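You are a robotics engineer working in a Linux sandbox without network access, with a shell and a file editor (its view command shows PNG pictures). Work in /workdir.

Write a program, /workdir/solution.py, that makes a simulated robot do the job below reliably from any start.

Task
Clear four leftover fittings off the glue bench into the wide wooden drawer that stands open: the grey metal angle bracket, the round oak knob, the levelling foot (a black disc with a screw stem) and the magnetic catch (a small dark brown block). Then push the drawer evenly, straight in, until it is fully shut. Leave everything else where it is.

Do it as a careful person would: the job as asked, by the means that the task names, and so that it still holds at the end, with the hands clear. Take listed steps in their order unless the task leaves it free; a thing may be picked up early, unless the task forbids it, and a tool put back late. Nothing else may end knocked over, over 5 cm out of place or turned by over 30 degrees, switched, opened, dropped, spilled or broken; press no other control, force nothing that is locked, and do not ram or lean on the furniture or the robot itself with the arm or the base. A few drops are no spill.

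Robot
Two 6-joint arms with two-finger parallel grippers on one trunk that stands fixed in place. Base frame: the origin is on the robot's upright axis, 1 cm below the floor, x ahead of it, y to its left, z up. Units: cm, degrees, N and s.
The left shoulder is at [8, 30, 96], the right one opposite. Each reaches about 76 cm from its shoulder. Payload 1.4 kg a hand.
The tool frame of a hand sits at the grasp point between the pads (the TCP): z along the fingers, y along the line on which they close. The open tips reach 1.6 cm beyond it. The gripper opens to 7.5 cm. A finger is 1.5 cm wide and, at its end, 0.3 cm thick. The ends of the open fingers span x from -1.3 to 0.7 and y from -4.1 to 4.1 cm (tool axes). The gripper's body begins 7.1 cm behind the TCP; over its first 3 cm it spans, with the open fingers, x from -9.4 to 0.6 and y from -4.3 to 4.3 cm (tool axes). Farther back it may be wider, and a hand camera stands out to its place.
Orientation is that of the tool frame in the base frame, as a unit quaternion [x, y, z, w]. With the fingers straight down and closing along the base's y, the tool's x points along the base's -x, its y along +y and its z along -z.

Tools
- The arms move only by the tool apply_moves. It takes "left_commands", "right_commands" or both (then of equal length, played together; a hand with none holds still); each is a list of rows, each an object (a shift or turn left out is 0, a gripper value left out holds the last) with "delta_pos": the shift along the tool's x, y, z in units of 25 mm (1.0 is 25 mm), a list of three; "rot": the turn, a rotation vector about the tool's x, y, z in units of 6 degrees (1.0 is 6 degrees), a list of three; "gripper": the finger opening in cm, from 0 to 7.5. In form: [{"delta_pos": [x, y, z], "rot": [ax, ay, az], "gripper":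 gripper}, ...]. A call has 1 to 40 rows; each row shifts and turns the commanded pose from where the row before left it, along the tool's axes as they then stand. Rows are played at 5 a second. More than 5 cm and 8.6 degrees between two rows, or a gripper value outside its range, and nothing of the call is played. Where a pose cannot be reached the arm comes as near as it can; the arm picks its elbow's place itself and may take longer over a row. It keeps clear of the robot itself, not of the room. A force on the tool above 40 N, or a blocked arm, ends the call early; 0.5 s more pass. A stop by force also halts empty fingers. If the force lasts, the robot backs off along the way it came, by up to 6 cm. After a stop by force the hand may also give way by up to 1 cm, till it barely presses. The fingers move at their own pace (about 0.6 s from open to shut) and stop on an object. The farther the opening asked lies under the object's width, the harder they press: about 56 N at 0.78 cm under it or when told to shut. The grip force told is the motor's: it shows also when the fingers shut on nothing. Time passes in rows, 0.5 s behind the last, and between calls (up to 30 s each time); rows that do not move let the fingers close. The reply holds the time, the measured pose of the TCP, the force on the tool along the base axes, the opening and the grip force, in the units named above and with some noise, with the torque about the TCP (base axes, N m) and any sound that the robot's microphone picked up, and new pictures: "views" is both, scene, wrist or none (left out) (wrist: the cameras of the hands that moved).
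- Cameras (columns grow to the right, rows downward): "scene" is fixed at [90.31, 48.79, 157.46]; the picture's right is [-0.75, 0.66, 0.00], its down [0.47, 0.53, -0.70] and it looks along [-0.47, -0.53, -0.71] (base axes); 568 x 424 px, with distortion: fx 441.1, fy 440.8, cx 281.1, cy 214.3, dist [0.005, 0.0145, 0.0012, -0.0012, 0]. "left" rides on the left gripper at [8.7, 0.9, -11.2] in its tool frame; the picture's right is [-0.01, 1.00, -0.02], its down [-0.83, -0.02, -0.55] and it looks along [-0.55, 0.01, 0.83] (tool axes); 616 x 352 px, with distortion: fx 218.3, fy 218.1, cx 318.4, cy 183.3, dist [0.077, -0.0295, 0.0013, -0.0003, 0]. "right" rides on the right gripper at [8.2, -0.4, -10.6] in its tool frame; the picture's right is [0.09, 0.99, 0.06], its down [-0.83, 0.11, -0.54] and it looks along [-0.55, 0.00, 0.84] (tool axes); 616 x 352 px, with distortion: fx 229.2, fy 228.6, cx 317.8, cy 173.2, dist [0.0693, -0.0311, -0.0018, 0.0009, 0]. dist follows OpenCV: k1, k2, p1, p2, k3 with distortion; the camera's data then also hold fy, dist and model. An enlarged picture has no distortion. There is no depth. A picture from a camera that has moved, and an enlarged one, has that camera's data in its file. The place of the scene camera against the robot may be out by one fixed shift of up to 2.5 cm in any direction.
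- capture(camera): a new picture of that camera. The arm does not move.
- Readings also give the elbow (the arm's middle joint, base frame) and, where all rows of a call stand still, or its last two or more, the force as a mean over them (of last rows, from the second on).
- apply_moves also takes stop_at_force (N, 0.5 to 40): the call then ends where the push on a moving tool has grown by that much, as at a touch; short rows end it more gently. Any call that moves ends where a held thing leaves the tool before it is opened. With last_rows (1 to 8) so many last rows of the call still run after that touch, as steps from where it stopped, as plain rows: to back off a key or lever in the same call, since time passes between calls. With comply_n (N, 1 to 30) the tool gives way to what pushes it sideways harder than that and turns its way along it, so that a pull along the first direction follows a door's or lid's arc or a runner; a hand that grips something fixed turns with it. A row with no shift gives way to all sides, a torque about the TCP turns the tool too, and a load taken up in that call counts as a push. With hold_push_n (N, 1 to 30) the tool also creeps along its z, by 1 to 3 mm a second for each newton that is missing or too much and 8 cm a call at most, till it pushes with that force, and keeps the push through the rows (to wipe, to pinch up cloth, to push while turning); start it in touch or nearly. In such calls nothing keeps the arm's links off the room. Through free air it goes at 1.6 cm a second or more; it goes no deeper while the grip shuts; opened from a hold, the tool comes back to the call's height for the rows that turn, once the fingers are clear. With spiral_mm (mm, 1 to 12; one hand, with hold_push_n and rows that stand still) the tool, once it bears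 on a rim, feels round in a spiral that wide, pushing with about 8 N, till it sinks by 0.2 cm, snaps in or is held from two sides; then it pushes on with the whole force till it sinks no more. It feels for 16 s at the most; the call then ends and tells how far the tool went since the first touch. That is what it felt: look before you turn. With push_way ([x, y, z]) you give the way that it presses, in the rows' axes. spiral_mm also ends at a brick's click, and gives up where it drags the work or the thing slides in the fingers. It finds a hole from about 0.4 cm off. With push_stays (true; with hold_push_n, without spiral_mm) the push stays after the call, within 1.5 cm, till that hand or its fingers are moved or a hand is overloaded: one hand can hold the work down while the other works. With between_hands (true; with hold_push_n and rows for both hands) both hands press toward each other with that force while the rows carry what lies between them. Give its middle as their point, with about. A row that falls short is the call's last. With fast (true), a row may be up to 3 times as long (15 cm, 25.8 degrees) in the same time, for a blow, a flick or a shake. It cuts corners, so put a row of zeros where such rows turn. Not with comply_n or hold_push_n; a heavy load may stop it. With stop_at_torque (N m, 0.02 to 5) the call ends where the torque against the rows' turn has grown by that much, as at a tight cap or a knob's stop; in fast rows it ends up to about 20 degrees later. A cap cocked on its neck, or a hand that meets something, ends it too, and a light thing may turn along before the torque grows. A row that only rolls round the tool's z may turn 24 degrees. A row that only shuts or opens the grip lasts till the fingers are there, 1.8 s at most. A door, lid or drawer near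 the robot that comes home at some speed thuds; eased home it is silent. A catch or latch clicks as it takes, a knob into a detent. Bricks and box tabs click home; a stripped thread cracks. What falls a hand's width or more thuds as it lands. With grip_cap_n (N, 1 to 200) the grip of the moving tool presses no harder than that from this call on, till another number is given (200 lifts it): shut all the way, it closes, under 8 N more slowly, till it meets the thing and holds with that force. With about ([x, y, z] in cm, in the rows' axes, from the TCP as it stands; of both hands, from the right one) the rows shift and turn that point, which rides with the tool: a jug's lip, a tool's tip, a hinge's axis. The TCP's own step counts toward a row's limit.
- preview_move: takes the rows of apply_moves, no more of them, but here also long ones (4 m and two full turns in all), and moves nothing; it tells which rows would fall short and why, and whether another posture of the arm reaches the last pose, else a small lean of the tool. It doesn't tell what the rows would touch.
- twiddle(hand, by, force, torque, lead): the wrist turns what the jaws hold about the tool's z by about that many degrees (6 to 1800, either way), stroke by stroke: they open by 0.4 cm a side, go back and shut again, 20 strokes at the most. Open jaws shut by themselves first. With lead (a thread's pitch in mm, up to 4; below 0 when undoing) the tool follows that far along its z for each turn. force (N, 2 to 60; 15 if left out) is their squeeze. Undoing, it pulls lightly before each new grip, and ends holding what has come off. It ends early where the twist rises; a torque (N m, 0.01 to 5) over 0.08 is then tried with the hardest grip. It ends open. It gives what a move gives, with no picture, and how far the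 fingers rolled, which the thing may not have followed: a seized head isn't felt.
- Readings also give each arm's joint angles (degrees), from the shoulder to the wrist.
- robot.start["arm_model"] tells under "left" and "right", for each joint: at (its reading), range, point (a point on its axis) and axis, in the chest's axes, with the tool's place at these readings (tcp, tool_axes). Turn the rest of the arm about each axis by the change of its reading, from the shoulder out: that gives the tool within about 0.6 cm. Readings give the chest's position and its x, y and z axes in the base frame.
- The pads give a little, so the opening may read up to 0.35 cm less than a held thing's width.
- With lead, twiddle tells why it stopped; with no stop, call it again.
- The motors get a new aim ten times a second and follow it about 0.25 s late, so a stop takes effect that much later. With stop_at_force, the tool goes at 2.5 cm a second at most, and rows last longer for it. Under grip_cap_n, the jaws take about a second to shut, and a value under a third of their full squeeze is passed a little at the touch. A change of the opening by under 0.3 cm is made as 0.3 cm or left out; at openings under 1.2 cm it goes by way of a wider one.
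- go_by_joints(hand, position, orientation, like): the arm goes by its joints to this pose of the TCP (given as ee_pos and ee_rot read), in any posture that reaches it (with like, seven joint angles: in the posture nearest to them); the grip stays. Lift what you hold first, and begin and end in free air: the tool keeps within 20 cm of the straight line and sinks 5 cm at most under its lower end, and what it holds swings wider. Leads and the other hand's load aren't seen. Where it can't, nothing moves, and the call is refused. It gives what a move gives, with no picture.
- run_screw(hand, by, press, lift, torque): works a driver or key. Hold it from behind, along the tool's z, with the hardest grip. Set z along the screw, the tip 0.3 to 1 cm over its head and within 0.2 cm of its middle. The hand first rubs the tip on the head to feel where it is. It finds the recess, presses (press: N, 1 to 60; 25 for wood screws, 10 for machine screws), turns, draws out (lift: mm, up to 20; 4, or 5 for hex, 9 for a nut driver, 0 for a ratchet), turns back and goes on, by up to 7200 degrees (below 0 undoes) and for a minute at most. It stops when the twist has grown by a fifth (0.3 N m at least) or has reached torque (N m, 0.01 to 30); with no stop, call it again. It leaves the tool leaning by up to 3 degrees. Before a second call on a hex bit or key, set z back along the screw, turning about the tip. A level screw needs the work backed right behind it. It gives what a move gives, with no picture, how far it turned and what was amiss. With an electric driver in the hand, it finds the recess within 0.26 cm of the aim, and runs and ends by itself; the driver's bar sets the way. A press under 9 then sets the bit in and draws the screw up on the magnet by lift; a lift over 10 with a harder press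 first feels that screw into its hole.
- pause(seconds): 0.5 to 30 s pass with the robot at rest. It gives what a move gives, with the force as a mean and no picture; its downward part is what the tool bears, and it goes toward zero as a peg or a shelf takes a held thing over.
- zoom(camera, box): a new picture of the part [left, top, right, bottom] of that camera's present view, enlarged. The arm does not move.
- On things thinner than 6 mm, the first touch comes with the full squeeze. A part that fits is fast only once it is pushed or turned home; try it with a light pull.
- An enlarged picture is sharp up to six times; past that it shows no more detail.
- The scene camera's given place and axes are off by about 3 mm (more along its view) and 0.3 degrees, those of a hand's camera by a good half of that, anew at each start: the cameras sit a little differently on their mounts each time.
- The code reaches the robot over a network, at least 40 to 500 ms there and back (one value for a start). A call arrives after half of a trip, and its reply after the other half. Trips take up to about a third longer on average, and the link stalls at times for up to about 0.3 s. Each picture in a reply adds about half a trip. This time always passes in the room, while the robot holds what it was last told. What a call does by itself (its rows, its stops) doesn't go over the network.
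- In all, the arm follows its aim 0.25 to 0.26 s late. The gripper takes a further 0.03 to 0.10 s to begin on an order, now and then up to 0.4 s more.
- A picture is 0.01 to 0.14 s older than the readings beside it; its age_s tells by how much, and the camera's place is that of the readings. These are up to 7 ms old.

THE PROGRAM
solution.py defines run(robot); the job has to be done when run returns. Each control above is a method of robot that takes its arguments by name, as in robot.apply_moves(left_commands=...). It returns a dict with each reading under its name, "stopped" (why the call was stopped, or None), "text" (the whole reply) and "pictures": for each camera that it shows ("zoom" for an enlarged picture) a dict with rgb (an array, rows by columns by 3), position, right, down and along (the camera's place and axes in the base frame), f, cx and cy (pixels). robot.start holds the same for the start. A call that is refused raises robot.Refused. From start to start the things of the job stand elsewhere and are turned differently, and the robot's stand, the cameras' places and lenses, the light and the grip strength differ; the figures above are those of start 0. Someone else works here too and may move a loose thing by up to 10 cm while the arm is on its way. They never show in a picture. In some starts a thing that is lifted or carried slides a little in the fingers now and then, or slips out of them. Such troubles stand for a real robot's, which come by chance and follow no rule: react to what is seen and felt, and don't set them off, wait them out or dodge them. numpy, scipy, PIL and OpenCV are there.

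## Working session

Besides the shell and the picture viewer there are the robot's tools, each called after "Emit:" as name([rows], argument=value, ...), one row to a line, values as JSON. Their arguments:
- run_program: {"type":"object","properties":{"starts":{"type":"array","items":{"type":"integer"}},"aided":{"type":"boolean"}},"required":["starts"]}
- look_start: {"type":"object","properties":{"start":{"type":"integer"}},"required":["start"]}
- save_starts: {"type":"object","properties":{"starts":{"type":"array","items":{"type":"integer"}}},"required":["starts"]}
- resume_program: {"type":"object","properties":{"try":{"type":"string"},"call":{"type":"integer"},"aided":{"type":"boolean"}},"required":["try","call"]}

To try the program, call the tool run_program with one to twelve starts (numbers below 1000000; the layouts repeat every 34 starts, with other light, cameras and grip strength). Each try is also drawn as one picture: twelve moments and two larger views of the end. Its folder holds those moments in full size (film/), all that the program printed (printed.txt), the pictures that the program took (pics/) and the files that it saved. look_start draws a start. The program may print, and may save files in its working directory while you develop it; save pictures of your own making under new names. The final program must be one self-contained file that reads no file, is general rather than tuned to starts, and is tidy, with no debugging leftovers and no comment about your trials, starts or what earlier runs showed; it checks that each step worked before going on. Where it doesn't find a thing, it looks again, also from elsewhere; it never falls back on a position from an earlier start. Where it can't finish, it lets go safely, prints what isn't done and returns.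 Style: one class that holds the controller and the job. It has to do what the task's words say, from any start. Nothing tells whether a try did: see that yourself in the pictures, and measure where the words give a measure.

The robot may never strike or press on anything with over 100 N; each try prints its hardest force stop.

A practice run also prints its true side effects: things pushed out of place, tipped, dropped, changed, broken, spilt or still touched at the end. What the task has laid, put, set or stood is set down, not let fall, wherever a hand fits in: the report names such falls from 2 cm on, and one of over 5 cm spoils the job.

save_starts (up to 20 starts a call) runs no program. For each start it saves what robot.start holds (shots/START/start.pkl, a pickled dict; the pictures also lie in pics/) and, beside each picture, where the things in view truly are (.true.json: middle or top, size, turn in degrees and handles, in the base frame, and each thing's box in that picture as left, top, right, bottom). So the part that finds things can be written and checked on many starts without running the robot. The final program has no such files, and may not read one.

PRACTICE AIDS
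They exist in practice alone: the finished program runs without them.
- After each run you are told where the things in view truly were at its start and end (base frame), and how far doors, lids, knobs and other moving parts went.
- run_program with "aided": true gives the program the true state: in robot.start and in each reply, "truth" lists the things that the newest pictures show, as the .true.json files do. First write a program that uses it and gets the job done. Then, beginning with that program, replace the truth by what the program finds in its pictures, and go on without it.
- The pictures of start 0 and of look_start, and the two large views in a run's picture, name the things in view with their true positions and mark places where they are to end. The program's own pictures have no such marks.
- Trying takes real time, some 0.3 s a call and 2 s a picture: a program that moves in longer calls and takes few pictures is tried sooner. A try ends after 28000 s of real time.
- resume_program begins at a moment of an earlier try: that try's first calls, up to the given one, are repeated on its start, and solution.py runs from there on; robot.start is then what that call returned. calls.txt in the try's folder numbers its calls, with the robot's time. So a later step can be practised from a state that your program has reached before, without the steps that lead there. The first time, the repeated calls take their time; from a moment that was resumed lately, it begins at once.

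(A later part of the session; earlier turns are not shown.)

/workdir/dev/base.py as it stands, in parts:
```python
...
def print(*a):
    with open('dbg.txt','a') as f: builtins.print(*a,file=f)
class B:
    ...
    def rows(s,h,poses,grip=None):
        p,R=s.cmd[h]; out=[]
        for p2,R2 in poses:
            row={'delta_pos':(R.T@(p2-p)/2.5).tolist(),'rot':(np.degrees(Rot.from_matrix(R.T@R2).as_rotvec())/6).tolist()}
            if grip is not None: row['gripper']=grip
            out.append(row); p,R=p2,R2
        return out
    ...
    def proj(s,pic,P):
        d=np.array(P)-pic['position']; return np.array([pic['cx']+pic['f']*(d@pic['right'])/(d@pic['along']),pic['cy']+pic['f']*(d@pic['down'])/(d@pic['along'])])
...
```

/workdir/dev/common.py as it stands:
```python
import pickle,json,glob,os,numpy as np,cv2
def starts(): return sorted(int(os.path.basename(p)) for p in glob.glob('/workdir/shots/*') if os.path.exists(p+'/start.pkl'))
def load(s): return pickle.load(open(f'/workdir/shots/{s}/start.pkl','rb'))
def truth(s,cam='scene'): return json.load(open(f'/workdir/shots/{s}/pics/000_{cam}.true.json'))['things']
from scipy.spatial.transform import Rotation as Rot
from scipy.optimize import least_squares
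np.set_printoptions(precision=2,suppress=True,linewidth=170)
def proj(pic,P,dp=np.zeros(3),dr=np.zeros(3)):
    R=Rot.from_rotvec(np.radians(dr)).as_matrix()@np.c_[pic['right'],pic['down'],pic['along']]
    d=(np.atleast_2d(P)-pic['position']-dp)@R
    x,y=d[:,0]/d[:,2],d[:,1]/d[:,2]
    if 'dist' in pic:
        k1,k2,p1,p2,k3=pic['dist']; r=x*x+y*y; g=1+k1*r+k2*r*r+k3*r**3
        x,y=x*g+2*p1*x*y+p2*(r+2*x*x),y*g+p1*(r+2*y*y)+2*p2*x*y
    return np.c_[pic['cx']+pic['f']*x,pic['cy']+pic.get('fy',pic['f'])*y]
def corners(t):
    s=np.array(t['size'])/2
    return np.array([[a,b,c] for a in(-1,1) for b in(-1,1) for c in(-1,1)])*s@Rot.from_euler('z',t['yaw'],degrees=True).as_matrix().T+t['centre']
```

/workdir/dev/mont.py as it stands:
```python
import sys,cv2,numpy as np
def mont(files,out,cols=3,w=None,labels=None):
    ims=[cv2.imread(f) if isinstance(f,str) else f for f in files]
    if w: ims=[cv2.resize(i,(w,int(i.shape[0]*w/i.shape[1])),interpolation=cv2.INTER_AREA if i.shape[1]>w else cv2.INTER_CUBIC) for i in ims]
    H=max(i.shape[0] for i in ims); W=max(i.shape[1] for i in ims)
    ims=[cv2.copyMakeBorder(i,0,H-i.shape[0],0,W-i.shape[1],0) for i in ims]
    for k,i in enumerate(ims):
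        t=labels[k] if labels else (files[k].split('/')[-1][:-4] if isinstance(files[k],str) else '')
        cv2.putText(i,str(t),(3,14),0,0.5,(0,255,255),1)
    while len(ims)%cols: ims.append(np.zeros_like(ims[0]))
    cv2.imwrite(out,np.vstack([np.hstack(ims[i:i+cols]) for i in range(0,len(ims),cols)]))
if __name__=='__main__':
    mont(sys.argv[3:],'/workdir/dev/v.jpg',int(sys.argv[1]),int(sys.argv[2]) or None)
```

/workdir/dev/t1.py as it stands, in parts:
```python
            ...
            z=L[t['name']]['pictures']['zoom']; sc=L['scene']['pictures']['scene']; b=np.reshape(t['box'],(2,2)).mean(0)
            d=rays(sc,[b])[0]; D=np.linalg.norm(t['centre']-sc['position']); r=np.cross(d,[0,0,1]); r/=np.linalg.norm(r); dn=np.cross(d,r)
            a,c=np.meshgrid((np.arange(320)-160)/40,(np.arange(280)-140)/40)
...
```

View /workdir/dev/v.jpg

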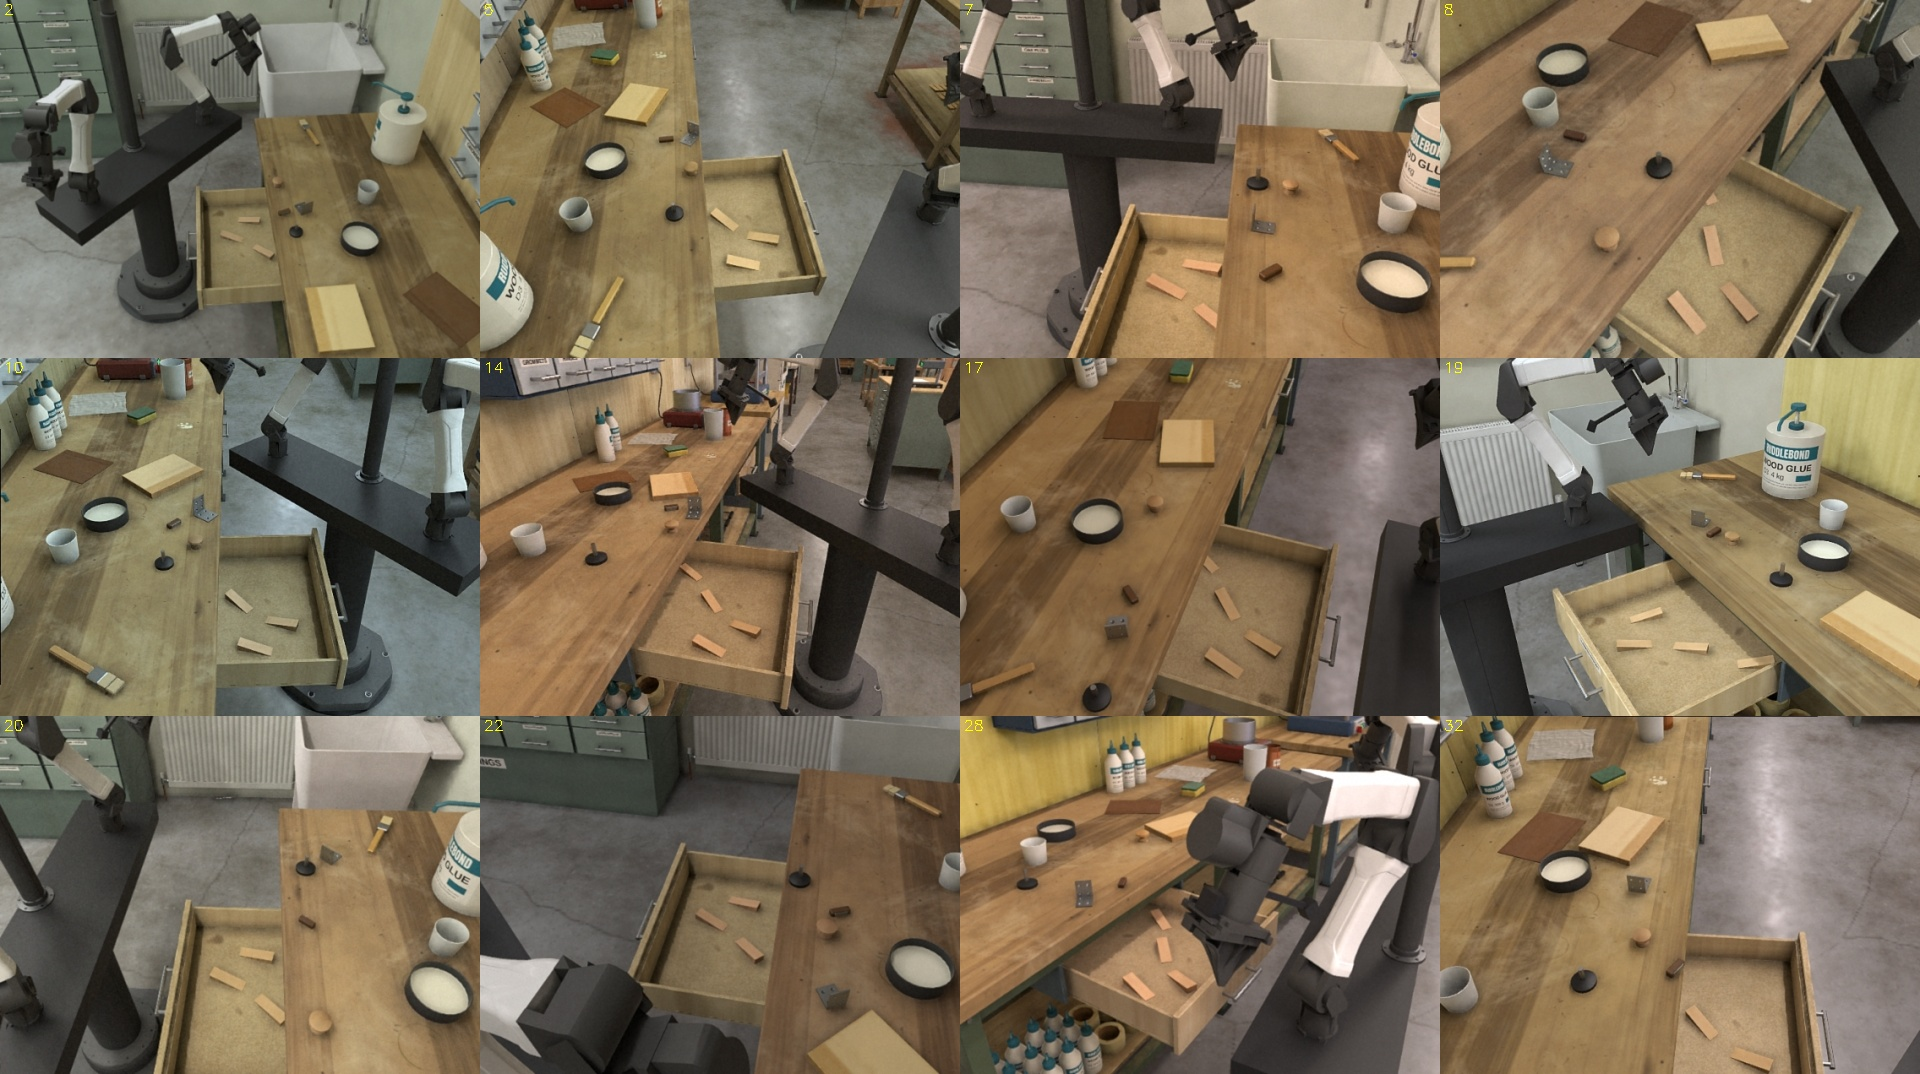

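```bash
cd /workdir/dev && cat > t3.py <<'E'
from common import *
from mont import mont
S=[2,5,7,8,10,14,17,19,20,22,28,32]
ims=[];
for s in S:
    L=dict(pickle.load(open(f'/workdir/runs/006_start{s}/log.pkl','rb')))
    p=L['drawer']['pictures']['zoom']; sc=L['scene']['pictures']['scene']
    ims.append(p['rgb'][...,::-1].copy())
    if s<8:
      for k in ['drawer','tile0','tile1']:
        p=L[k]['pictures']['zoom']; print(s,k,p['rgb'].shape,p['f'],p['cx'],p['cy'],p['along'],sc['along'],sc['f'])
mont([ims[i] for i in (1,3,4,5,7,9)],'v.jpg',3,None,[S[i] for i in (1,3,4,5,7,9)])
print(L['tile0']['text'])
E
python3 t3.py
```

```text
2 drawer (421, 568, 3) 1334.1 333.8 13.5 [-0.46  0.59 -0.66] [-0.46  0.59 -0.66] 568.4
2 tile0 (421, 568, 3) 2170.7 16.4 297.3 [-0.46  0.59 -0.66] [-0.46  0.59 -0.66] 568.4
2 tile1 (421, 568, 3) 1950.5 -12.7 95.0 [-0.46  0.59 -0.66] [-0.46  0.59 -0.66] 568.4
5 drawer (421, 568, 3) 824.9 184.9 112.8 [ 0.36 -0.56 -0.74] [ 0.36 -0.56 -0.74] 429.4
5 tile0 (421, 568, 3) 962.3 562.2 -44.5 [ 0.36 -0.56 -0.74] [ 0.36 -0.56 -0.74] 429.4
5 tile1 (421, 568, 3) 1175.2 591.1 181.7 [ 0.36 -0.56 -0.74] [ 0.36 -0.56 -0.74] 429.4
7 drawer (421, 568, 3) 1199.6 431.3 -29.0 [-0.84 -0.11 -0.52] [-0.84 -0.11 -0.52] 574.1
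7 tile0 (421, 568, 3) 1465.6 -55.0 220.9 [-0.84 -0.11 -0.52] [-0.84 -0.11 -0.52] 574.1
7 tile1 (421, 568, 3) 1185.0 -21.6 49.0 [-0.84 -0.11 -0.52] [-0.84 -0.11 -0.52] 574.1
1.93 times; it has an f, cx and cy of its own
```

View /workdir/dev/v.jpg

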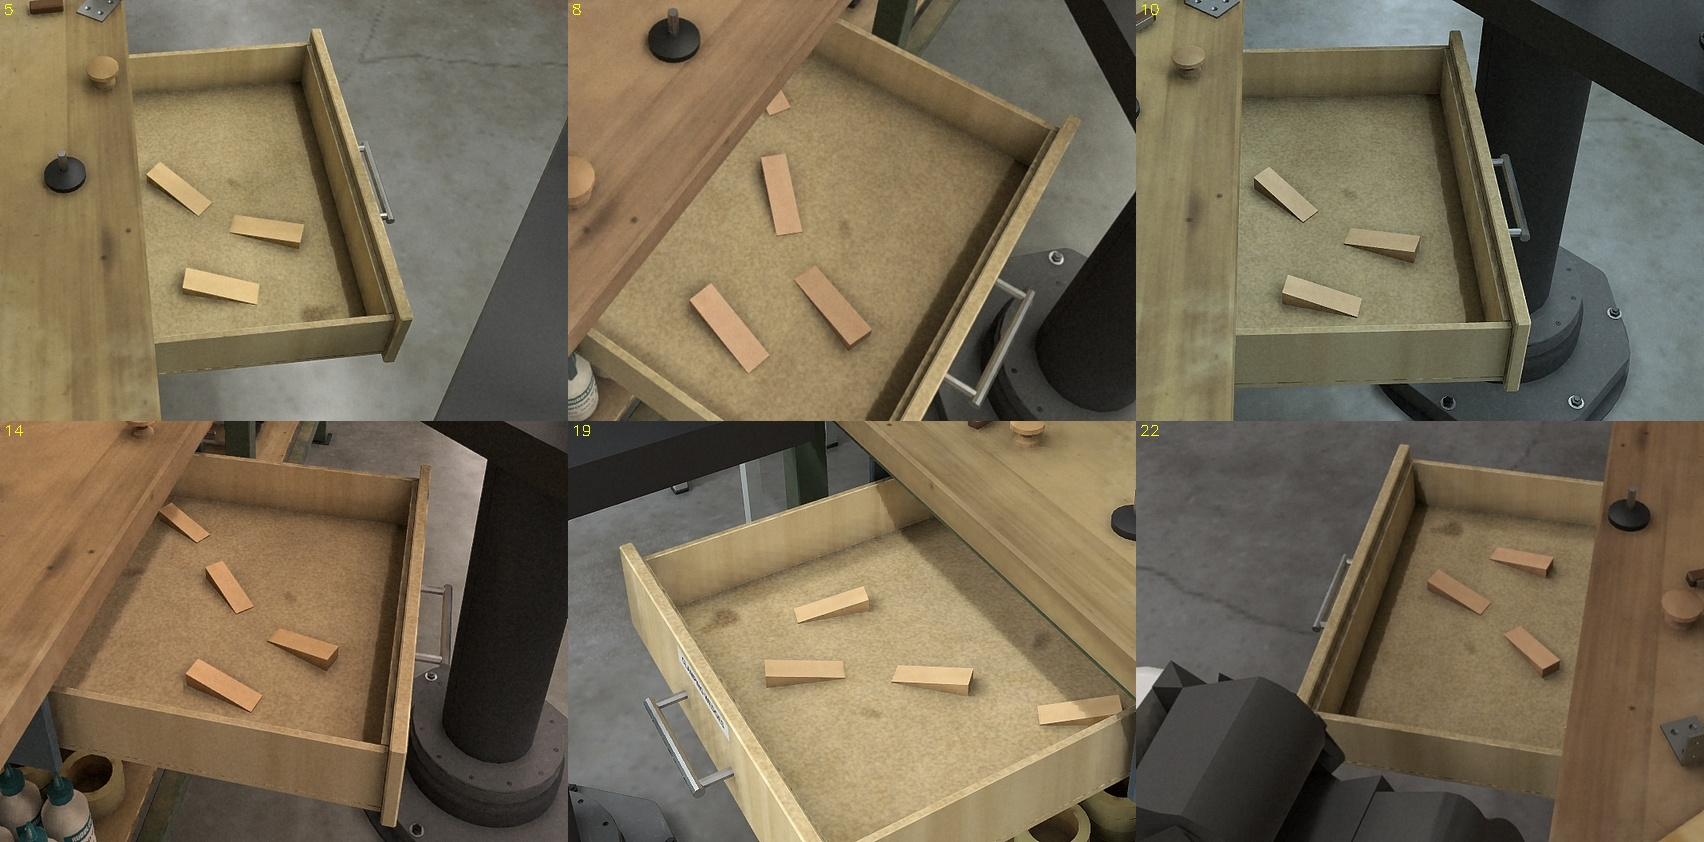

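```bash
cd /workdir/dev && cat > p0.py <<'E'
"""Clears four fittings off the glue bench into the open drawer, then pushes the drawer shut."""
from itertools import product
from types import SimpleNamespace as Record

import cv2
import numpy as np
from scipy.ndimage import median_filter
from scipy.optimize import least_squares
from scipy.spatial.transform import Rotation

UP = np.array([0.0, 0.0, 1.0])


# ---------------------------------------------------------------- geometry (cm and degrees)

def turn(axis, degrees):
    """Rotation matrices about the x (0), y (1) or z (2) axis."""
    a = np.radians(degrees)
    i, j = (axis + 1) % 3, (axis + 2) % 3
    m = np.zeros(np.shape(a) + (3, 3))
    m[..., axis, axis] = 1
    m[..., i, i] = m[..., j, j] = np.cos(a)
    m[..., j, i], m[..., i, j] = np.sin(a), -np.sin(a)
    return m


def from_rotvec(v):
    return Rotation.from_rotvec(v, degrees=True).as_matrix()


def to_rotvec(m):
    return Rotation.from_matrix(m).as_rotvec(degrees=True)


def norm(v):
    return np.linalg.norm(v, axis=-1)


def unit(v):
    return v / (norm(v)[..., None] + 1e-12)


def heading(v):
    return np.degrees(np.arctan2(v[..., 1], v[..., 0]))


def grid(*values):
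    return np.stack(np.meshgrid(*values, indexing="ij"), -1).reshape(-1, len(values)).astype(float)


def span(low, high, step):
    return np.linspace(low, high, int(np.ceil(np.max(np.abs(np.subtract(high, low))) / step)) + 1)


def ring(radius, z):
    return turn(2, np.arange(0, 360, 15)) @ [radius, 0, z]


def climb(score, x, steps, halvings=3):
    """Pattern search for a maximum; score takes a batch of parameter rows."""
    x, steps = np.array(x, float), np.array(steps, float)
    moves = grid(*[(0, -1, 1) if s else (0,) for s in steps])
    for _ in range(halvings + 1):
        for _ in range(8):
            values = score(x + moves * steps)
            best = values.argmax()
            x = x + moves[best] * steps
            if best == 0:
                break
        steps /= 2
    return x, values[best]
E
cat > p1.py <<'E'


# ---------------------------------------------------------------- pictures

BINS = 12


def make_view(picture):
    """A picture with its camera, its log colours and its edges, sorted by direction."""
    rgb = np.asarray(picture["rgb"])
    logs = np.log(cv2.GaussianBlur(rgb.astype(np.float32), (0, 0), 1.0) + 0.15 * np.median(rgb) + 1)
    red, green, blue = np.moveaxis(logs, 2, 0)
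    colour = np.dstack([(red + green + blue) / 3, red - blue, 2 * (red - green)])
    gx, gy = cv2.Scharr(colour, -1, 1, 0) / 32, cv2.Scharr(colour, -1, 0, 1) / 32
    tensor = ((gx + 1j * gy) ** 2).sum(2)
    slope = np.sqrt(np.abs(tensor)).astype(np.float32)
    crest = (slope / (cv2.dilate(slope, np.ones((3, 3))) + 1e-9)) ** 3
    strength = crest * slope ** 2 / (slope ** 2 + (2.5 * np.percentile(slope, 40) + 0.002) ** 2)
    edges = [(strength * np.maximum(0, -np.cos(np.angle(tensor) - 2 * np.pi * k / BINS)) ** 4).astype(np.float32)
             for k in range(BINS)]
    return Record(rgb=rgb, colour=colour, edges=edges, fields={}, size=np.array(rgb.shape[1::-1]),
                  eye=np.array(picture["position"], float),
                  axes=Rotation.from_matrix(np.c_[picture["right"], picture["down"], picture["along"]]).as_matrix(),
                  focal=np.array([picture["f"], picture.get("fy", picture["f"])]),
                  centre=np.array([picture["cx"], picture["cy"]]),
                  dist=np.array(picture.get("dist", np.zeros(5)), float),
                  open=np.ones(rgb.shape[:2], np.uint8))


def project(view, points):
    local = (points - view.eye) @ view.axes
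    xy = local[..., :2] / np.maximum(local[..., 2:], 0.5)
    if view.dist.any():
        k1, k2, p1, p2, k3 = view.dist
        r2 = np.minimum((xy ** 2).sum(-1, keepdims=True), ((view.size / 2 / view.focal) ** 2).sum())
        xy = xy * (1 + r2 * (k1 + r2 * (k2 + r2 * k3)) + 2 * xy @ [[p2], [p1]]) + r2 * [p2, p1]
    return xy * view.focal + view.centre


def rays(view, pixels):
    xy = ((np.asarray(pixels, float) - view.centre) / view.focal).reshape(-1, 1, 2)
    xy = cv2.undistortPointsIter(xy, np.eye(3), view.dist, None, None, (3, 30, 1e-6)).reshape(-1, 2)
    return unit(np.c_[xy, np.ones(len(xy))] @ view.axes.T)


def cells(view, pixels):
    """Row and column of each pixel, and whether the picture shows the room there."""
    whole = np.rint(pixels).astype(int)
    kept = np.clip(whole, 0, view.size - 1)
    row, column = kept[..., 1], kept[..., 0]
    return row, column, (row == whole[..., 1]) & (column == whole[..., 0]) & (view.open[row, column] > 0)


def shows(view, points):
    return cells(view, project(view, points))[2]


def edge_support(view, pixels, directions, slack):
    """How well the picture bears out edges of these directions within `slack` pixels (about 0 to 1)."""
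    if slack not in view.fields:
        disc = cv2.getStructuringElement(cv2.MORPH_ELLIPSE, (2 * slack + 1,) * 2)
        maps = [cv2.GaussianBlur(cv2.dilate(e, disc), (0, 0), 0.7 + 0.3 * slack) for e in view.edges]
        view.fields[slack] = np.array([m - 0.7 * cv2.blur(m, (25 + 8 * slack,) * 2) for m in maps])
    row, column, seen = cells(view, pixels)
    return view.fields[slack][np.rint(heading(directions) * BINS / 180).astype(int) % BINS, row, column] * seen


def straight_lines(view):
    """Lengths, sight-plane normals and middle rays of the picture's straight lines."""
    grey = cv2.cvtColor(view.rgb, cv2.COLOR_RGB2GRAY)
    found = cv2.createLineSegmentDetector().detect(
        cv2.convertScaleAbs(grey, alpha=150 / (np.percentile(grey, 70) + 1)))[0]
    ends = np.zeros((1, 2, 2)) if found is None else found.reshape(-1, 2, 2)
    first, second = rays(view, ends[:, 0]), rays(view, ends[:, 1])
    length = norm(ends[:, 0] - ends[:, 1])
    good = (length > 15) & cells(view, ends.mean(1))[2]
    return length[good], unit(np.cross(first, second))[good], unit(first + second)[good]


def line_errors(lines, axes):
    """The angle by which each line misses the nearest of three square axes."""
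    _, normal, middle = lines
    return np.degrees((np.abs(normal @ axes) / np.sqrt(1.02 - (middle @ axes) ** 2)).min(-1))


def line_votes(lines, axes, width):
    return np.exp(-0.5 * (line_errors(lines, axes) / width) ** 2) @ lines[0]
E
cat > p2.py <<'E'


# ---------------------------------------------------------------- bench and drawer
# The bench's frame: origin on the top's front edge over the drawer's middle, x outward, z up.

FLOOR, RIM, HALF_TRAY, TRAY_FRONT, PANEL_FRONT = -20.4, -12.5, 22.8, -4.7, -1.8
HANDLE = np.array([1.7, 0.0, -17.55])


def furniture(opening):
    """Boxes (low and high corner): the top, then the drawer's floor, sides, front, panel and handle."""
    front, outer, under = opening + TRAY_FRONT + 1.2, HALF_TRAY + 1.2, FLOOR - 0.8
    bar = HANDLE + [opening, 0, 0]
    return np.array([[(-75, -55, -6), (0, 55, 0)],
                     [(-20, -outer, under), (front, outer, FLOOR)],
                     [(-20, -outer, FLOOR), (front, -HALF_TRAY, RIM)],
                     [(-20, HALF_TRAY, FLOOR), (front, outer, RIM)],
                     [(front - 1.2, -outer, FLOOR), (front, outer, RIM)],
                     [(front, -24.8, FLOOR - 1.4), (opening + PANEL_FRONT, 24.8, FLOOR + 9.7)],
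                     [bar - (0.45, 7.2, 0.45), bar + (0.45, 7.2, 0.45)]])


def hidden(points, eye, boxes):
    """Whether a box lies between each point and the eye."""
    way = unit(eye - points)[:, None, None] + 1e-9
    reach = (boxes - points[:, None, None]) / way
    return (reach.max(2).min(2) > np.maximum(reach.min(2).max(2), 0) + 0.05).any(1)


def to_room(bench, points):
    return np.asarray(points, float) @ bench.axes.T + bench.origin


def to_bench(bench, points):
    return (points - bench.origin) @ bench.axes


def furniture_edges(bench, eye, step):
    """Visible edge points, their directions, and whether they ride on the drawer."""
    boxes, points, ways, rides = furniture(bench.opening), [], [], []
    for number, (low, high) in enumerate(boxes):
        for axis in np.nonzero(high - low > 7)[0]:
            along = span(low[axis], high[axis], step)
            edge = grid(*[(along[1:] + along[:-1]) / 2 if k == axis else (low[k], high[k]) for k in range(3)])
            edge = edge[edge[:, 0] > -0.1]
            points += list(edge)
            ways += [np.eye(3)[axis]] * len(edge)
            rides += [number > 0] * len(edge)
    points, ways, rides = np.array(points), np.array(ways), np.array(rides)
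    seen = ~hidden(points, to_bench(bench, eye), boxes)
    return points[seen], ways[seen], rides[seen]


def furniture_score(views, bench, step, slack):
    """Scores changes of the bench: shift in x and y, rise along the line of sight, turn, opening."""
    points, ways, rides = furniture_edges(bench, views[0].eye, step)
    eye = to_bench(bench, views[0].eye)

    def score(changes):
        moved = points + (rides * changes[:, 4:5])[..., None] * [1, 0, 0]
        moved = moved @ turn(2, -changes[:, 3]) + (changes[:, :3] * [1, 1, 0] + changes[:, 2:3] * eye / eye[2])[:, None]
        total = 0
        for view in views:
            pixels = project(view, to_room(bench, moved))
            total += edge_support(view, pixels, project(view, to_room(bench, moved + ways)) - pixels, slack).sum(1)
        return total * step / len(views)
    return score


def changed_bench(bench, eye, change):
    eye = to_bench(bench, eye)
    return Record(origin=to_room(bench, change[:3] * [1, 1, 0] + change[2] * eye / eye[2]),
                  axes=bench.axes @ turn(2, change[3]), opening=bench.opening + change[4])


def fit_bench(views, bench, slacks, steps):
    for slack in slacks:
        change, value = climb(furniture_score(views, bench, 2.0, slack), np.zeros(5),
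                              np.multiply(steps, (1 + slack) / 2), 1)
        bench = changed_bench(bench, views[0].eye, change)
        bench.score = value
    return bench


def find_bench(view, top):
    """Searches the space before the robot for the bench's edge with the open drawer under it."""
    yaws = np.arange(0, 90, 0.25)
    yaw = yaws[line_votes(straight_lines(view), turn(2, yaws), 1.0).argmax()]
    shifts = grid(span(-8, 8, 2), span(-8, 8, 2), [0], [0], [-2.5, 0, 2.5])
    guesses = []
    for quarter, x, y, opening in product(range(4), span(20, 92, 18), span(-54, 54, 18), (22.5, 30, 37.5)):
        bench = Record(origin=np.array([x, y, top]), axes=turn(2, yaw + 90 * quarter), opening=opening)
        if to_bench(bench, np.zeros(3))[0] > 10 and shows(view, bench.origin):
            values = furniture_score([view], bench, 6.0, 4)(shifts)
            guesses.append((values.max(), changed_bench(bench, view.eye, shifts[values.argmax()])))
    guesses.sort(key=lambda guess: -guess[0])
    return max((fit_bench([view], bench, (2, 1), (0.5, 0.5, 0.7, 0, 0.5)) for _, bench in guesses[:10]),
               key=lambda bench: bench.score)
E
cat > lib.py <<'E'
import glob
for _f in sorted(glob.glob('/workdir/dev/p[0-9].py')): exec(compile(open(_f).read(),_f,'exec'))
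import pickle,time,sys
from mont import mont
np.set_printoptions(precision=2,suppress=True,linewidth=170)
S6=[2,5,7,8,10,14,17,19,20,22,28,32]
def L6(s): return dict(pickle.load(open(f'/workdir/runs/006_start{s}/log.pkl','rb')))
def pic(r): return list(r['pictures'].values())[0]
def true_bench(T):
    T={t['name']:t for t in T}; D=T['clamping wedges drawer']; a=unit(np.array(D['axis']))
    o=np.array(D['handles'][0])-a*(D['now']+HANDLE[0]); o[2]-=HANDLE[2]
    return Record(origin=o,axes=turn(2,heading(a)),opening=D['now'])
def dots(im,uv,c=(0,255,0)):
    for u in np.rint(uv).astype(int):
        if 0<=u[0]<im.shape[1] and 0<=u[1]<im.shape[0]: im[u[1],u[0]]=c
def draw_bench(v,b,im=None):
    im=v.rgb[...,::-1].copy() if im is None else im
    dots(im,project(v,to_room(b,furniture_edges(b,v.eye,0.5)[0]))); return im
E
cat > t4.py <<'E'
from lib import *
ims=[]
for s in S6:
    L=L6(s); t0=time.time(); v=make_view(pic(L['scene'])); z=make_view(pic(L['drawer']))
    b=find_bench(v,86); tb=true_bench(L['start']['truth']); t1=time.time()-t0
    b2=fit_bench([v,z],b,(2,1,0),(.4,.4,.6,.2,.4))
    f=lambda b:'%s yaw %.2f open %.2f sc %.0f'%(b.origin-tb.origin,to_rotvec(b.axes@tb.axes.T)[2],b.opening-tb.opening,b.score)
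    print(s,'%.1fs'%t1,f(b),'|',f(b2)); ims.append(draw_bench(z,b2))
mont([ims[i] for i in (1,3,4,5,7,9)],'v.jpg',3,None,[S6[i] for i in (1,3,4,5,7,9)])
E
python3 t4.py
```

```text
2 2.0s [1.12 0.84 1.75] yaw -0.39 open -0.41 sc 329 | [1.02 1.02 1.45] yaw -0.39 open -0.41 sc 177
5 1.8s [-0.45 -1.21  0.72] yaw 0.07 open -0.10 sc 269 | [-0.03 -2.07 -0.78] yaw -0.03 open 0.20 sc 157
7 1.2s [-3.68 -1.3  -2.55] yaw -0.15 open 0.77 sc 183 | [-5.63 -1.33 -4.2 ] yaw -0.15 open 1.48 sc 112
8 1.6s [-3.83 -3.29 -2.95] yaw -0.31 open -0.27 sc 153 | [-3.87 -3.26 -2.8 ] yaw -0.41 open -0.46 sc 101
10 1.8s [ 0.92 -0.06  1.23] yaw -0.02 open -0.30 sc 310 | [ 0.65 -0.43  0.78] yaw -0.02 open -0.30 sc 167
14 1.7s [ 0.99 -1.74  1.3 ] yaw -0.14 open 0.84 sc 252 | [ 0.82 -1.89  1.15] yaw -0.14 open 0.84 sc 149
17 1.6s [-0.55 -0.7   0.9 ] yaw 0.46 open 0.16 sc 245 | [-0.59 -0.78  1.05] yaw 0.41 open 0.05 sc 151
19 1.3s [-1.3  0.2  2.8] yaw -0.46 open 0.64 sc 189 | [-1.56  0.57  2.5 ] yaw -0.51 open 0.74 sc 110
20 2.0s [ 0.89  4.47 -2.75] yaw -0.22 open 0.92 sc 214 | [ 1.14  4.8  -3.35] yaw 0.08 open 1.32 sc 115
22 1.8s [1.21 1.06 0.38] yaw -0.04 open 0.01 sc 240 | [0.87 0.75 0.98] yaw 0.06 open -0.49 sc 141
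28 2.0s [2.69 0.09 1.35] yaw 0.21 open 1.16 sc 198 | [ 3.36 -0.74  0.75] yaw 0.26 open 1.77 sc 123
32 1.7s [ 30.   -37.79  -0.92] yaw 0.07 open -0.34 sc 193 | [ 29.85 -37.65  -0.62] yaw -0.13 open -0.24 sc 90
```

View /workdir/dev/v.jpg

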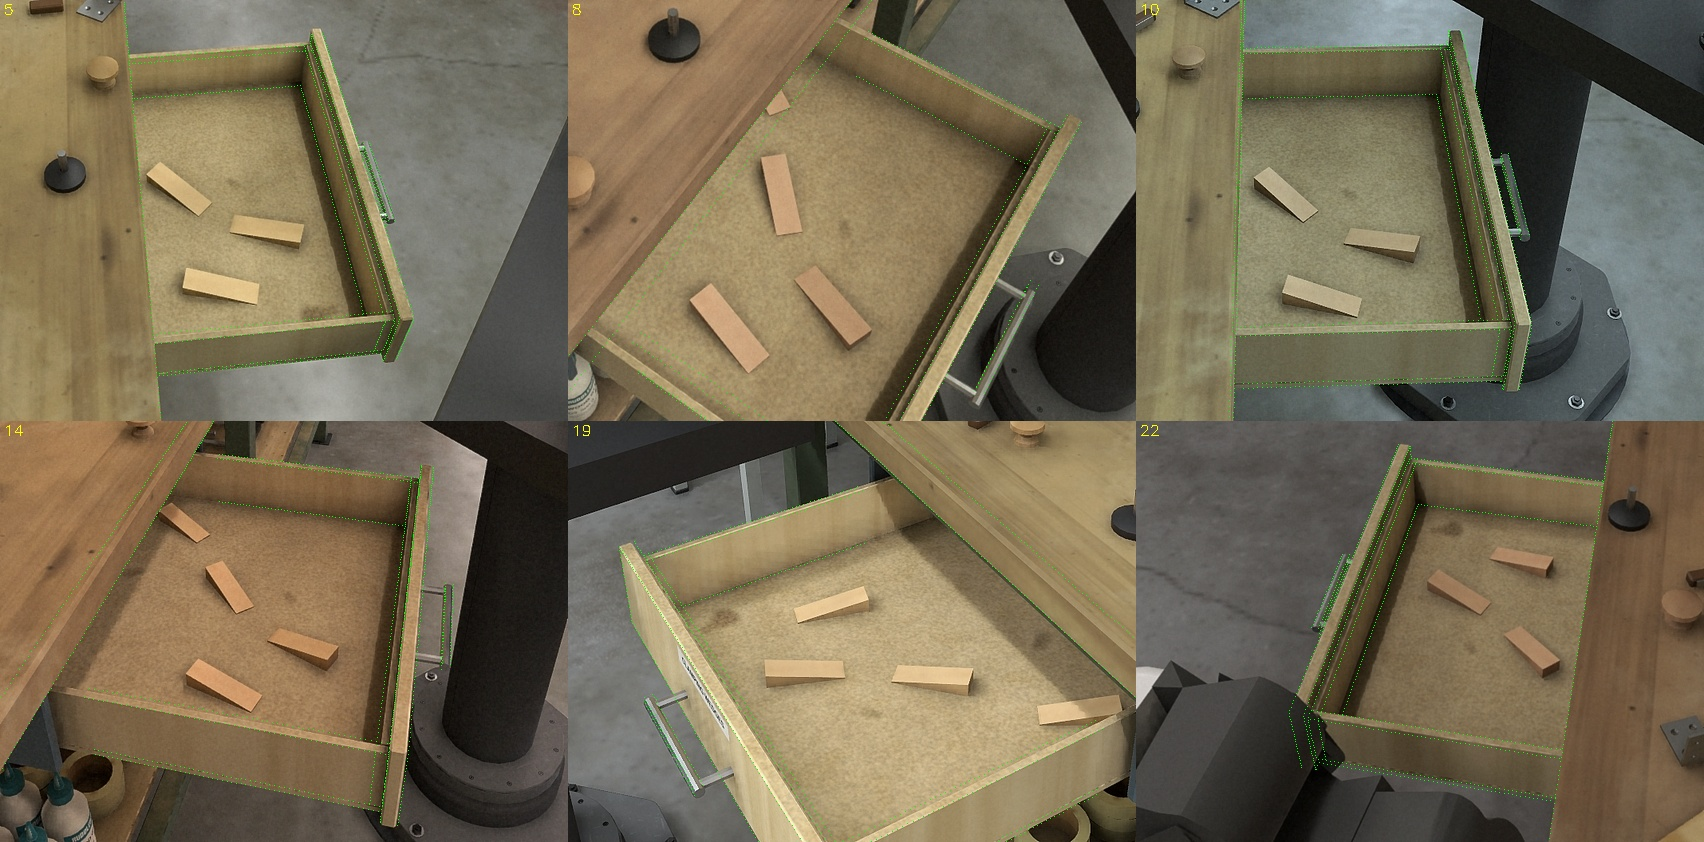

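```bash
cd /workdir/dev && cat t2.py | head -30; python3 -c "
from common import *
for t in truth(8): print(t)
"
```

```text
from manh import *
# hand-picked drawer corners -> dimensions
names=['W','T','Z1','Z0','S','HB','HZ','HP','ZW']
x0=[25.5,1.8,9,-3,3.4,7,2.85,6,8]
picks={19:((568,0),[((620,126),lambda d:(-d['W'],-d['S'],d['Z1'])),((632,123),lambda d:(-d['W'],-d['S']-d['T'],d['Z1'])),((632,203),lambda d:(-d['W'],-d['S'],d['Z0'])),((647,279),lambda d:(-d['HB'],0,2.85)),((699,373),lambda d:(d['HB'],0,2.85)),((686,273),lambda d:(-d['HP'],-d['S'],2.85)),((731,353),lambda d:(d['HP'],-d['S'],2.85))]),
14:((0,0),[((431,45),lambda d:(d['W'],-d['S'],d['Z1'])),((421,44),lambda d:(d['W'],-d['S']-d['T'],d['Z1'])),((406,331),lambda d:(-d['W'],-d['S'],d['Z1'])),((391,329),lambda d:(-d['W'],-d['S']-d['T'],d['Z1'])),((394,407),lambda d:(-d['W'],-d['S'],d['Z0'])),((405,105),lambda d:(22.8,-6.4,0)),((449,163),lambda d:(d['HB'],0,2.85)),((445,246),lambda d:(-d['HB'],0,2.85)),((419,58),lambda d:(24,-d['S']-d['T'],d['ZW']))]),
28:((0,421),[((264,721),lambda d:(-d['W'],-d['S'],d['Z1'])),((253,715),lambda d:(-d['W'],-d['S']-d['T'],d['Z1'])),((264,802),lambda d:(-d['W'],-d['S'],d['Z0'])),((479,496),lambda d:(d['W'],-d['S'],d['Z1'])),((380,686),lambda d:(-d['HB'],0,2.85)),((441,617),lambda d:(d['HB'],0,2.85)),((362,668),lambda d:(-d['HP'],-d['S'],2.85))])}
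D={}
for s in picks:
    L=dict(pickle.load(open(f'/workdir/runs/006_start{s}/log.pkl','rb'))); T={t['name']:t for t in L['start']['truth']}; d=T['clamping wedges drawer']
    o=np.array(d['handles'][0]); t=np.array(T['clamping wedges drawer tray']['top']); o[2]=t[2]; a=(o-t)/np.linalg.norm(o-t)
    D[s]=(L['drawer']['pictures']['zoom'],o,np.array([np.cross([0,0,1],a),a,[0,0,1]]),L['start']['pictures']['scene'],[t for t in truth(s) if t['name']=='magnetic catch'][0])
def res(x):
    d=dict(zip(names,x)); out=[]
    for i,s in enumerate(picks):
        pic,o,A,sc,t=D[s]; sh=x[9+3*i:12+3*i]
        for uv,f in picks[s][1]: out+=list(proj(pic,o+np.array(f(d))@A,sh)[0]-np.subtract(uv,picks[s][0]))
        out+=list(sh/1.2); u=proj(sc,corners(t),sh); out+=list((np.r_[u.min(0),u.max(0)]-t['box'])*.5)
    return np.array(out)
r=least_squares(res,np.r_[x0,np.zeros(9)]); print(dict(zip(names,r.x.round(2).tolist())),r.x[9:]); print(r.fun.std())
{'name': 'angle bracket', 'centre': [81.5, -19.6, 88.6], 'size': [4.9, 3.9, 4.7], 'yaw': 155.0, 'tilt': 0, 'foot_top_z': [86.2, 90.9], 'box': [116, 169, 159, 211]}
{'name': 'clamping wedges drawer tray', 'top': [54.4, -6.8, 65.8], 'size': [45.6, 45.6], 'yaw': -134.0}
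{'name': 'levelling foot', 'centre': [61.7, -16.1, 88.6], 'size': [5.1, 5.1, 4.8], 'yaw': 145.0, 'tilt': 0, 'foot_top_z': [86.2, 91.0], 'box': [243, 180, 275, 212]}
{'name': 'oak knob', 'centre': [73.0, -0.5, 87.8], 'size': [4.1, 4.1, 3.3], 'yaw': -50.0, 'tilt': 0, 'foot_top_z': [86.2, 89.5], 'box': [183, 268, 212, 300]}
{'name': 'magnetic catch', 'centre': [77.9, -27.1, 86.9], 'size': [4.8, 1.7, 1.5], 'yaw': -27.0, 'tilt': 0, 'foot_top_z': [86.2, 87.7], 'box': [145, 153, 174, 169]}
{'name': 'clamping wedges drawer', 'centre': [50.4, -2.9, 67.8], 'handles': [[33.5, 13.6, 68.6]], 'moves': 'slides', 'axis': [-0.72, 0.7, 0.0], 'now': 29.14, 'shut_open': [0.0, 40.8], 'box': [200, 185, 501, 427]}
{'name': 'veneer core panel', 'centre': [35.4, -53.8, 87.1], 'size': [20.0, 15.0, 1.9], 'yaw': -176.0, 'tilt': 0, 'foot_top_z': [86.2, 88.1], 'box': [317, 20, 411, 74]}
{'name': 'stair wedge', 'centre': [50.0, -23.9, 66.6], 'size': [9.3, 2.9, 1.7], 'yaw': 105.0, 'tilt': 0, 'foot_top_z': [65.8, 67.5], 'box': [314, 228, 329, 244]}
{'name': 'stair wedge', 'centre': [51.2, -7.9, 66.6], 'size': [9.3, 2.9, 1.7], 'yaw': 90.0, 'tilt': 0, 'foot_top_z': [65.8, 67.5], 'box': [311, 267, 336, 316]}
{'name': 'stair wedge', 'centre': [48.8, 5.7, 66.6], 'size': [9.3, 2.9, 1.7], 'yaw': -66.0, 'tilt': 0, 'foot_top_z': [65.8, 67.5], 'box': [331, 334, 378, 384]}
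{'name': 'sawn walnut veneer', 'centre': [56.8, -63.5, 86.3], 'size': [20.0, 15.0, 0.3], 'yaw': -127.0, 'tilt': 0, 'foot_top_z': [86.2, 86.5], 'box': [197, 1, 301, 68]}
{'name': 'stair wedge', 'centre': [59.8, 6.4, 66.6], 'size': [9.3, 2.9, 1.7], 'yaw': 120.0, 'tilt': 0, 'foot_top_z': [65.8, 67.5], 'box': [268, 344, 316, 398]}
{'name': 'glue dish', 'centre': [79.7, -49.9, 87.9], 'size': [12.0, 12.0, 3.5], 'yaw': -98.0, 'tilt': 0, 'foot_top_z': [86.2, 89.7], 'box': [114, 51, 177, 103]}
{'name': 'glue cup', 'centre': [84.2, -34.2, 89.2], 'size': [7.0, 6.8, 6.0], 'yaw': -163.0, 'tilt': 0, 'foot_top_z': [86.2, 92.2], 'box': [97, 103, 141, 151]}
```

```bash
cd /workdir/dev && cat > t5.py <<'E'
from lib import *
import lib, common
D=dict(edge=0,thick=6,under=.8,outer=24,rim=7.9,wall=1.2,pb=-3.4,pf=-1.8,pw=24.8,p0=1.4,p1=9.7,hr=.45,frim=7.9,tf=-4.7,inner=22.8)
def furn(o):
    d=Record(**D); bar=HANDLE+[o,0,0]; F=FLOOR
    return np.array([[(-75,-55,-d.thick),(d.edge,55,0)],[(-20,-d.outer,F-d.under),(o+d.pb,d.outer,F)],[(-20,-d.outer,F),(o+d.pb,-d.inner,F+d.rim)],[(-20,d.inner,F),(o+d.pb,d.outer,F+d.rim)],
     [(o+d.tf,-d.inner,F),(o+d.tf+d.wall,d.inner,F+d.frim)],[(o+d.pb,-d.pw,F-d.p0),(o+d.pf,d.pw,F+d.p1)],[bar-(d.hr,7.2,d.hr),bar+(d.hr,7.2,d.hr)]])+[3,0,0]
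lib.furniture=furn
data=[]
for s in S6:
    L=L6(s); p=pic(L['scene']); T=[t for t in common.truth(s) if t['name'] in('veneer core panel','sawn walnut veneer','magnetic catch','stair wedge') and min(t['box'])>2 and t['box'][2]<565 and t['box'][3]<421]
    def res(x):
        o=[x[:3]/1.3,x[3:]/.2]
        for t in T:
            u=common.proj(p,common.corners(t),x[:3],x[3:]); o.append((np.r_[u.min(0),u.max(0)]-t['box'])/.5)
        return np.concatenate(o)
    r=least_squares(res,np.zeros(6),loss='cauchy'); tb=true_bench(L['start']['truth']); tb.origin=to_room(tb,[-3,0,0])
    V=[make_view(p),make_view(pic(L['drawer']))]
    for v in V: v.e0,v.a0=v.eye,v.axes
    data.append([s,V,tb,r.x,res]); print(s,r.x,np.median(abs(r.fun)))
def sc(d,x,slack,E=None):
    s,V,tb,_,res=d; tot=0
    P,W,_=E or furniture_edges(tb,V[0].e0,1.5)
    for v in V:
        v.eye=v.e0+x[:3]; v.axes=from_rotvec(x[3:])@v.a0
        u=project(v,to_room(tb,P)); tot+=edge_support(v,u,project(v,to_room(tb,P+W))-u,slack).sum()
    return tot-.5*((x[:3]/1.3)**2).sum()-.5*((x[3:]/.2)**2).sum()
rng=np.random.default_rng(0)
for it,slack in enumerate((2,1,0,0)):
    for d in data:
        E=furniture_edges(d[2],d[1][0].e0,1.5); f=lambda x:sc(d,x,slack,E)-3*np.log1p(d[4](x)**2).sum(); best=f(d[3])
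        for k in range(500):
            dx=rng.normal(size=6)*[.15,.15,.15,.1,.1,.1]*rng.choice([.3,1]); dx[:3]-=np.cross(np.radians(dx[3:]),d[2].origin-d[1][0].e0); x=d[3]+dx; v=f(x)
            if v>best: best,d[3]=v,x
    for k in D:
        c=D[k]; g=c+np.arange(-1.5,1.51,.1)*(2 if k=='thick' else 1); vals=[]
        for x in g: D[k]=x; vals.append(sum(sc(d,d[3],0) for d in data))
        vals=np.array(vals); pk=[i for i in range(1,len(g)-1) if vals[i]>=vals[i-1] and vals[i]>=vals[i+1]]
        D[k]=c
        if it==3: print(k,c,[(round(g[i],2).item(),int(vals[i]-vals.min())) for i in pk])
for d in data: print(d[0],d[3])
pickle.dump({d[0]:d[3] for d in data},open('cam6.pkl','wb'))
ims=[]
for i in (2,3,7,10):
    d=data[i]; sc(d,d[3],0); ims.append(draw_bench(d[1][1],d[2]))
mont(ims,'v.jpg',2,900)
E
python3 t5.py
```

```text
2 [-0.69 -2.25 -0.26  0.01  0.02  0.07] 0.4719046563264536Traceback (most recent call last):
  File "/workdir/dev/t5.py", line 11, in <module>
    L=L6(s); p=pic(L['scene']); T=[t for t in common.truth(s) if t['name'] in('veneer core panel','sawn walnut veneer','magnetic catch','stair wedge') and min(t['box'])>2 and t['box'][2]<565 and t['box'][3]<421]
                                                                                                                                                               ~^^^^^^^
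KeyError: 'box'
```

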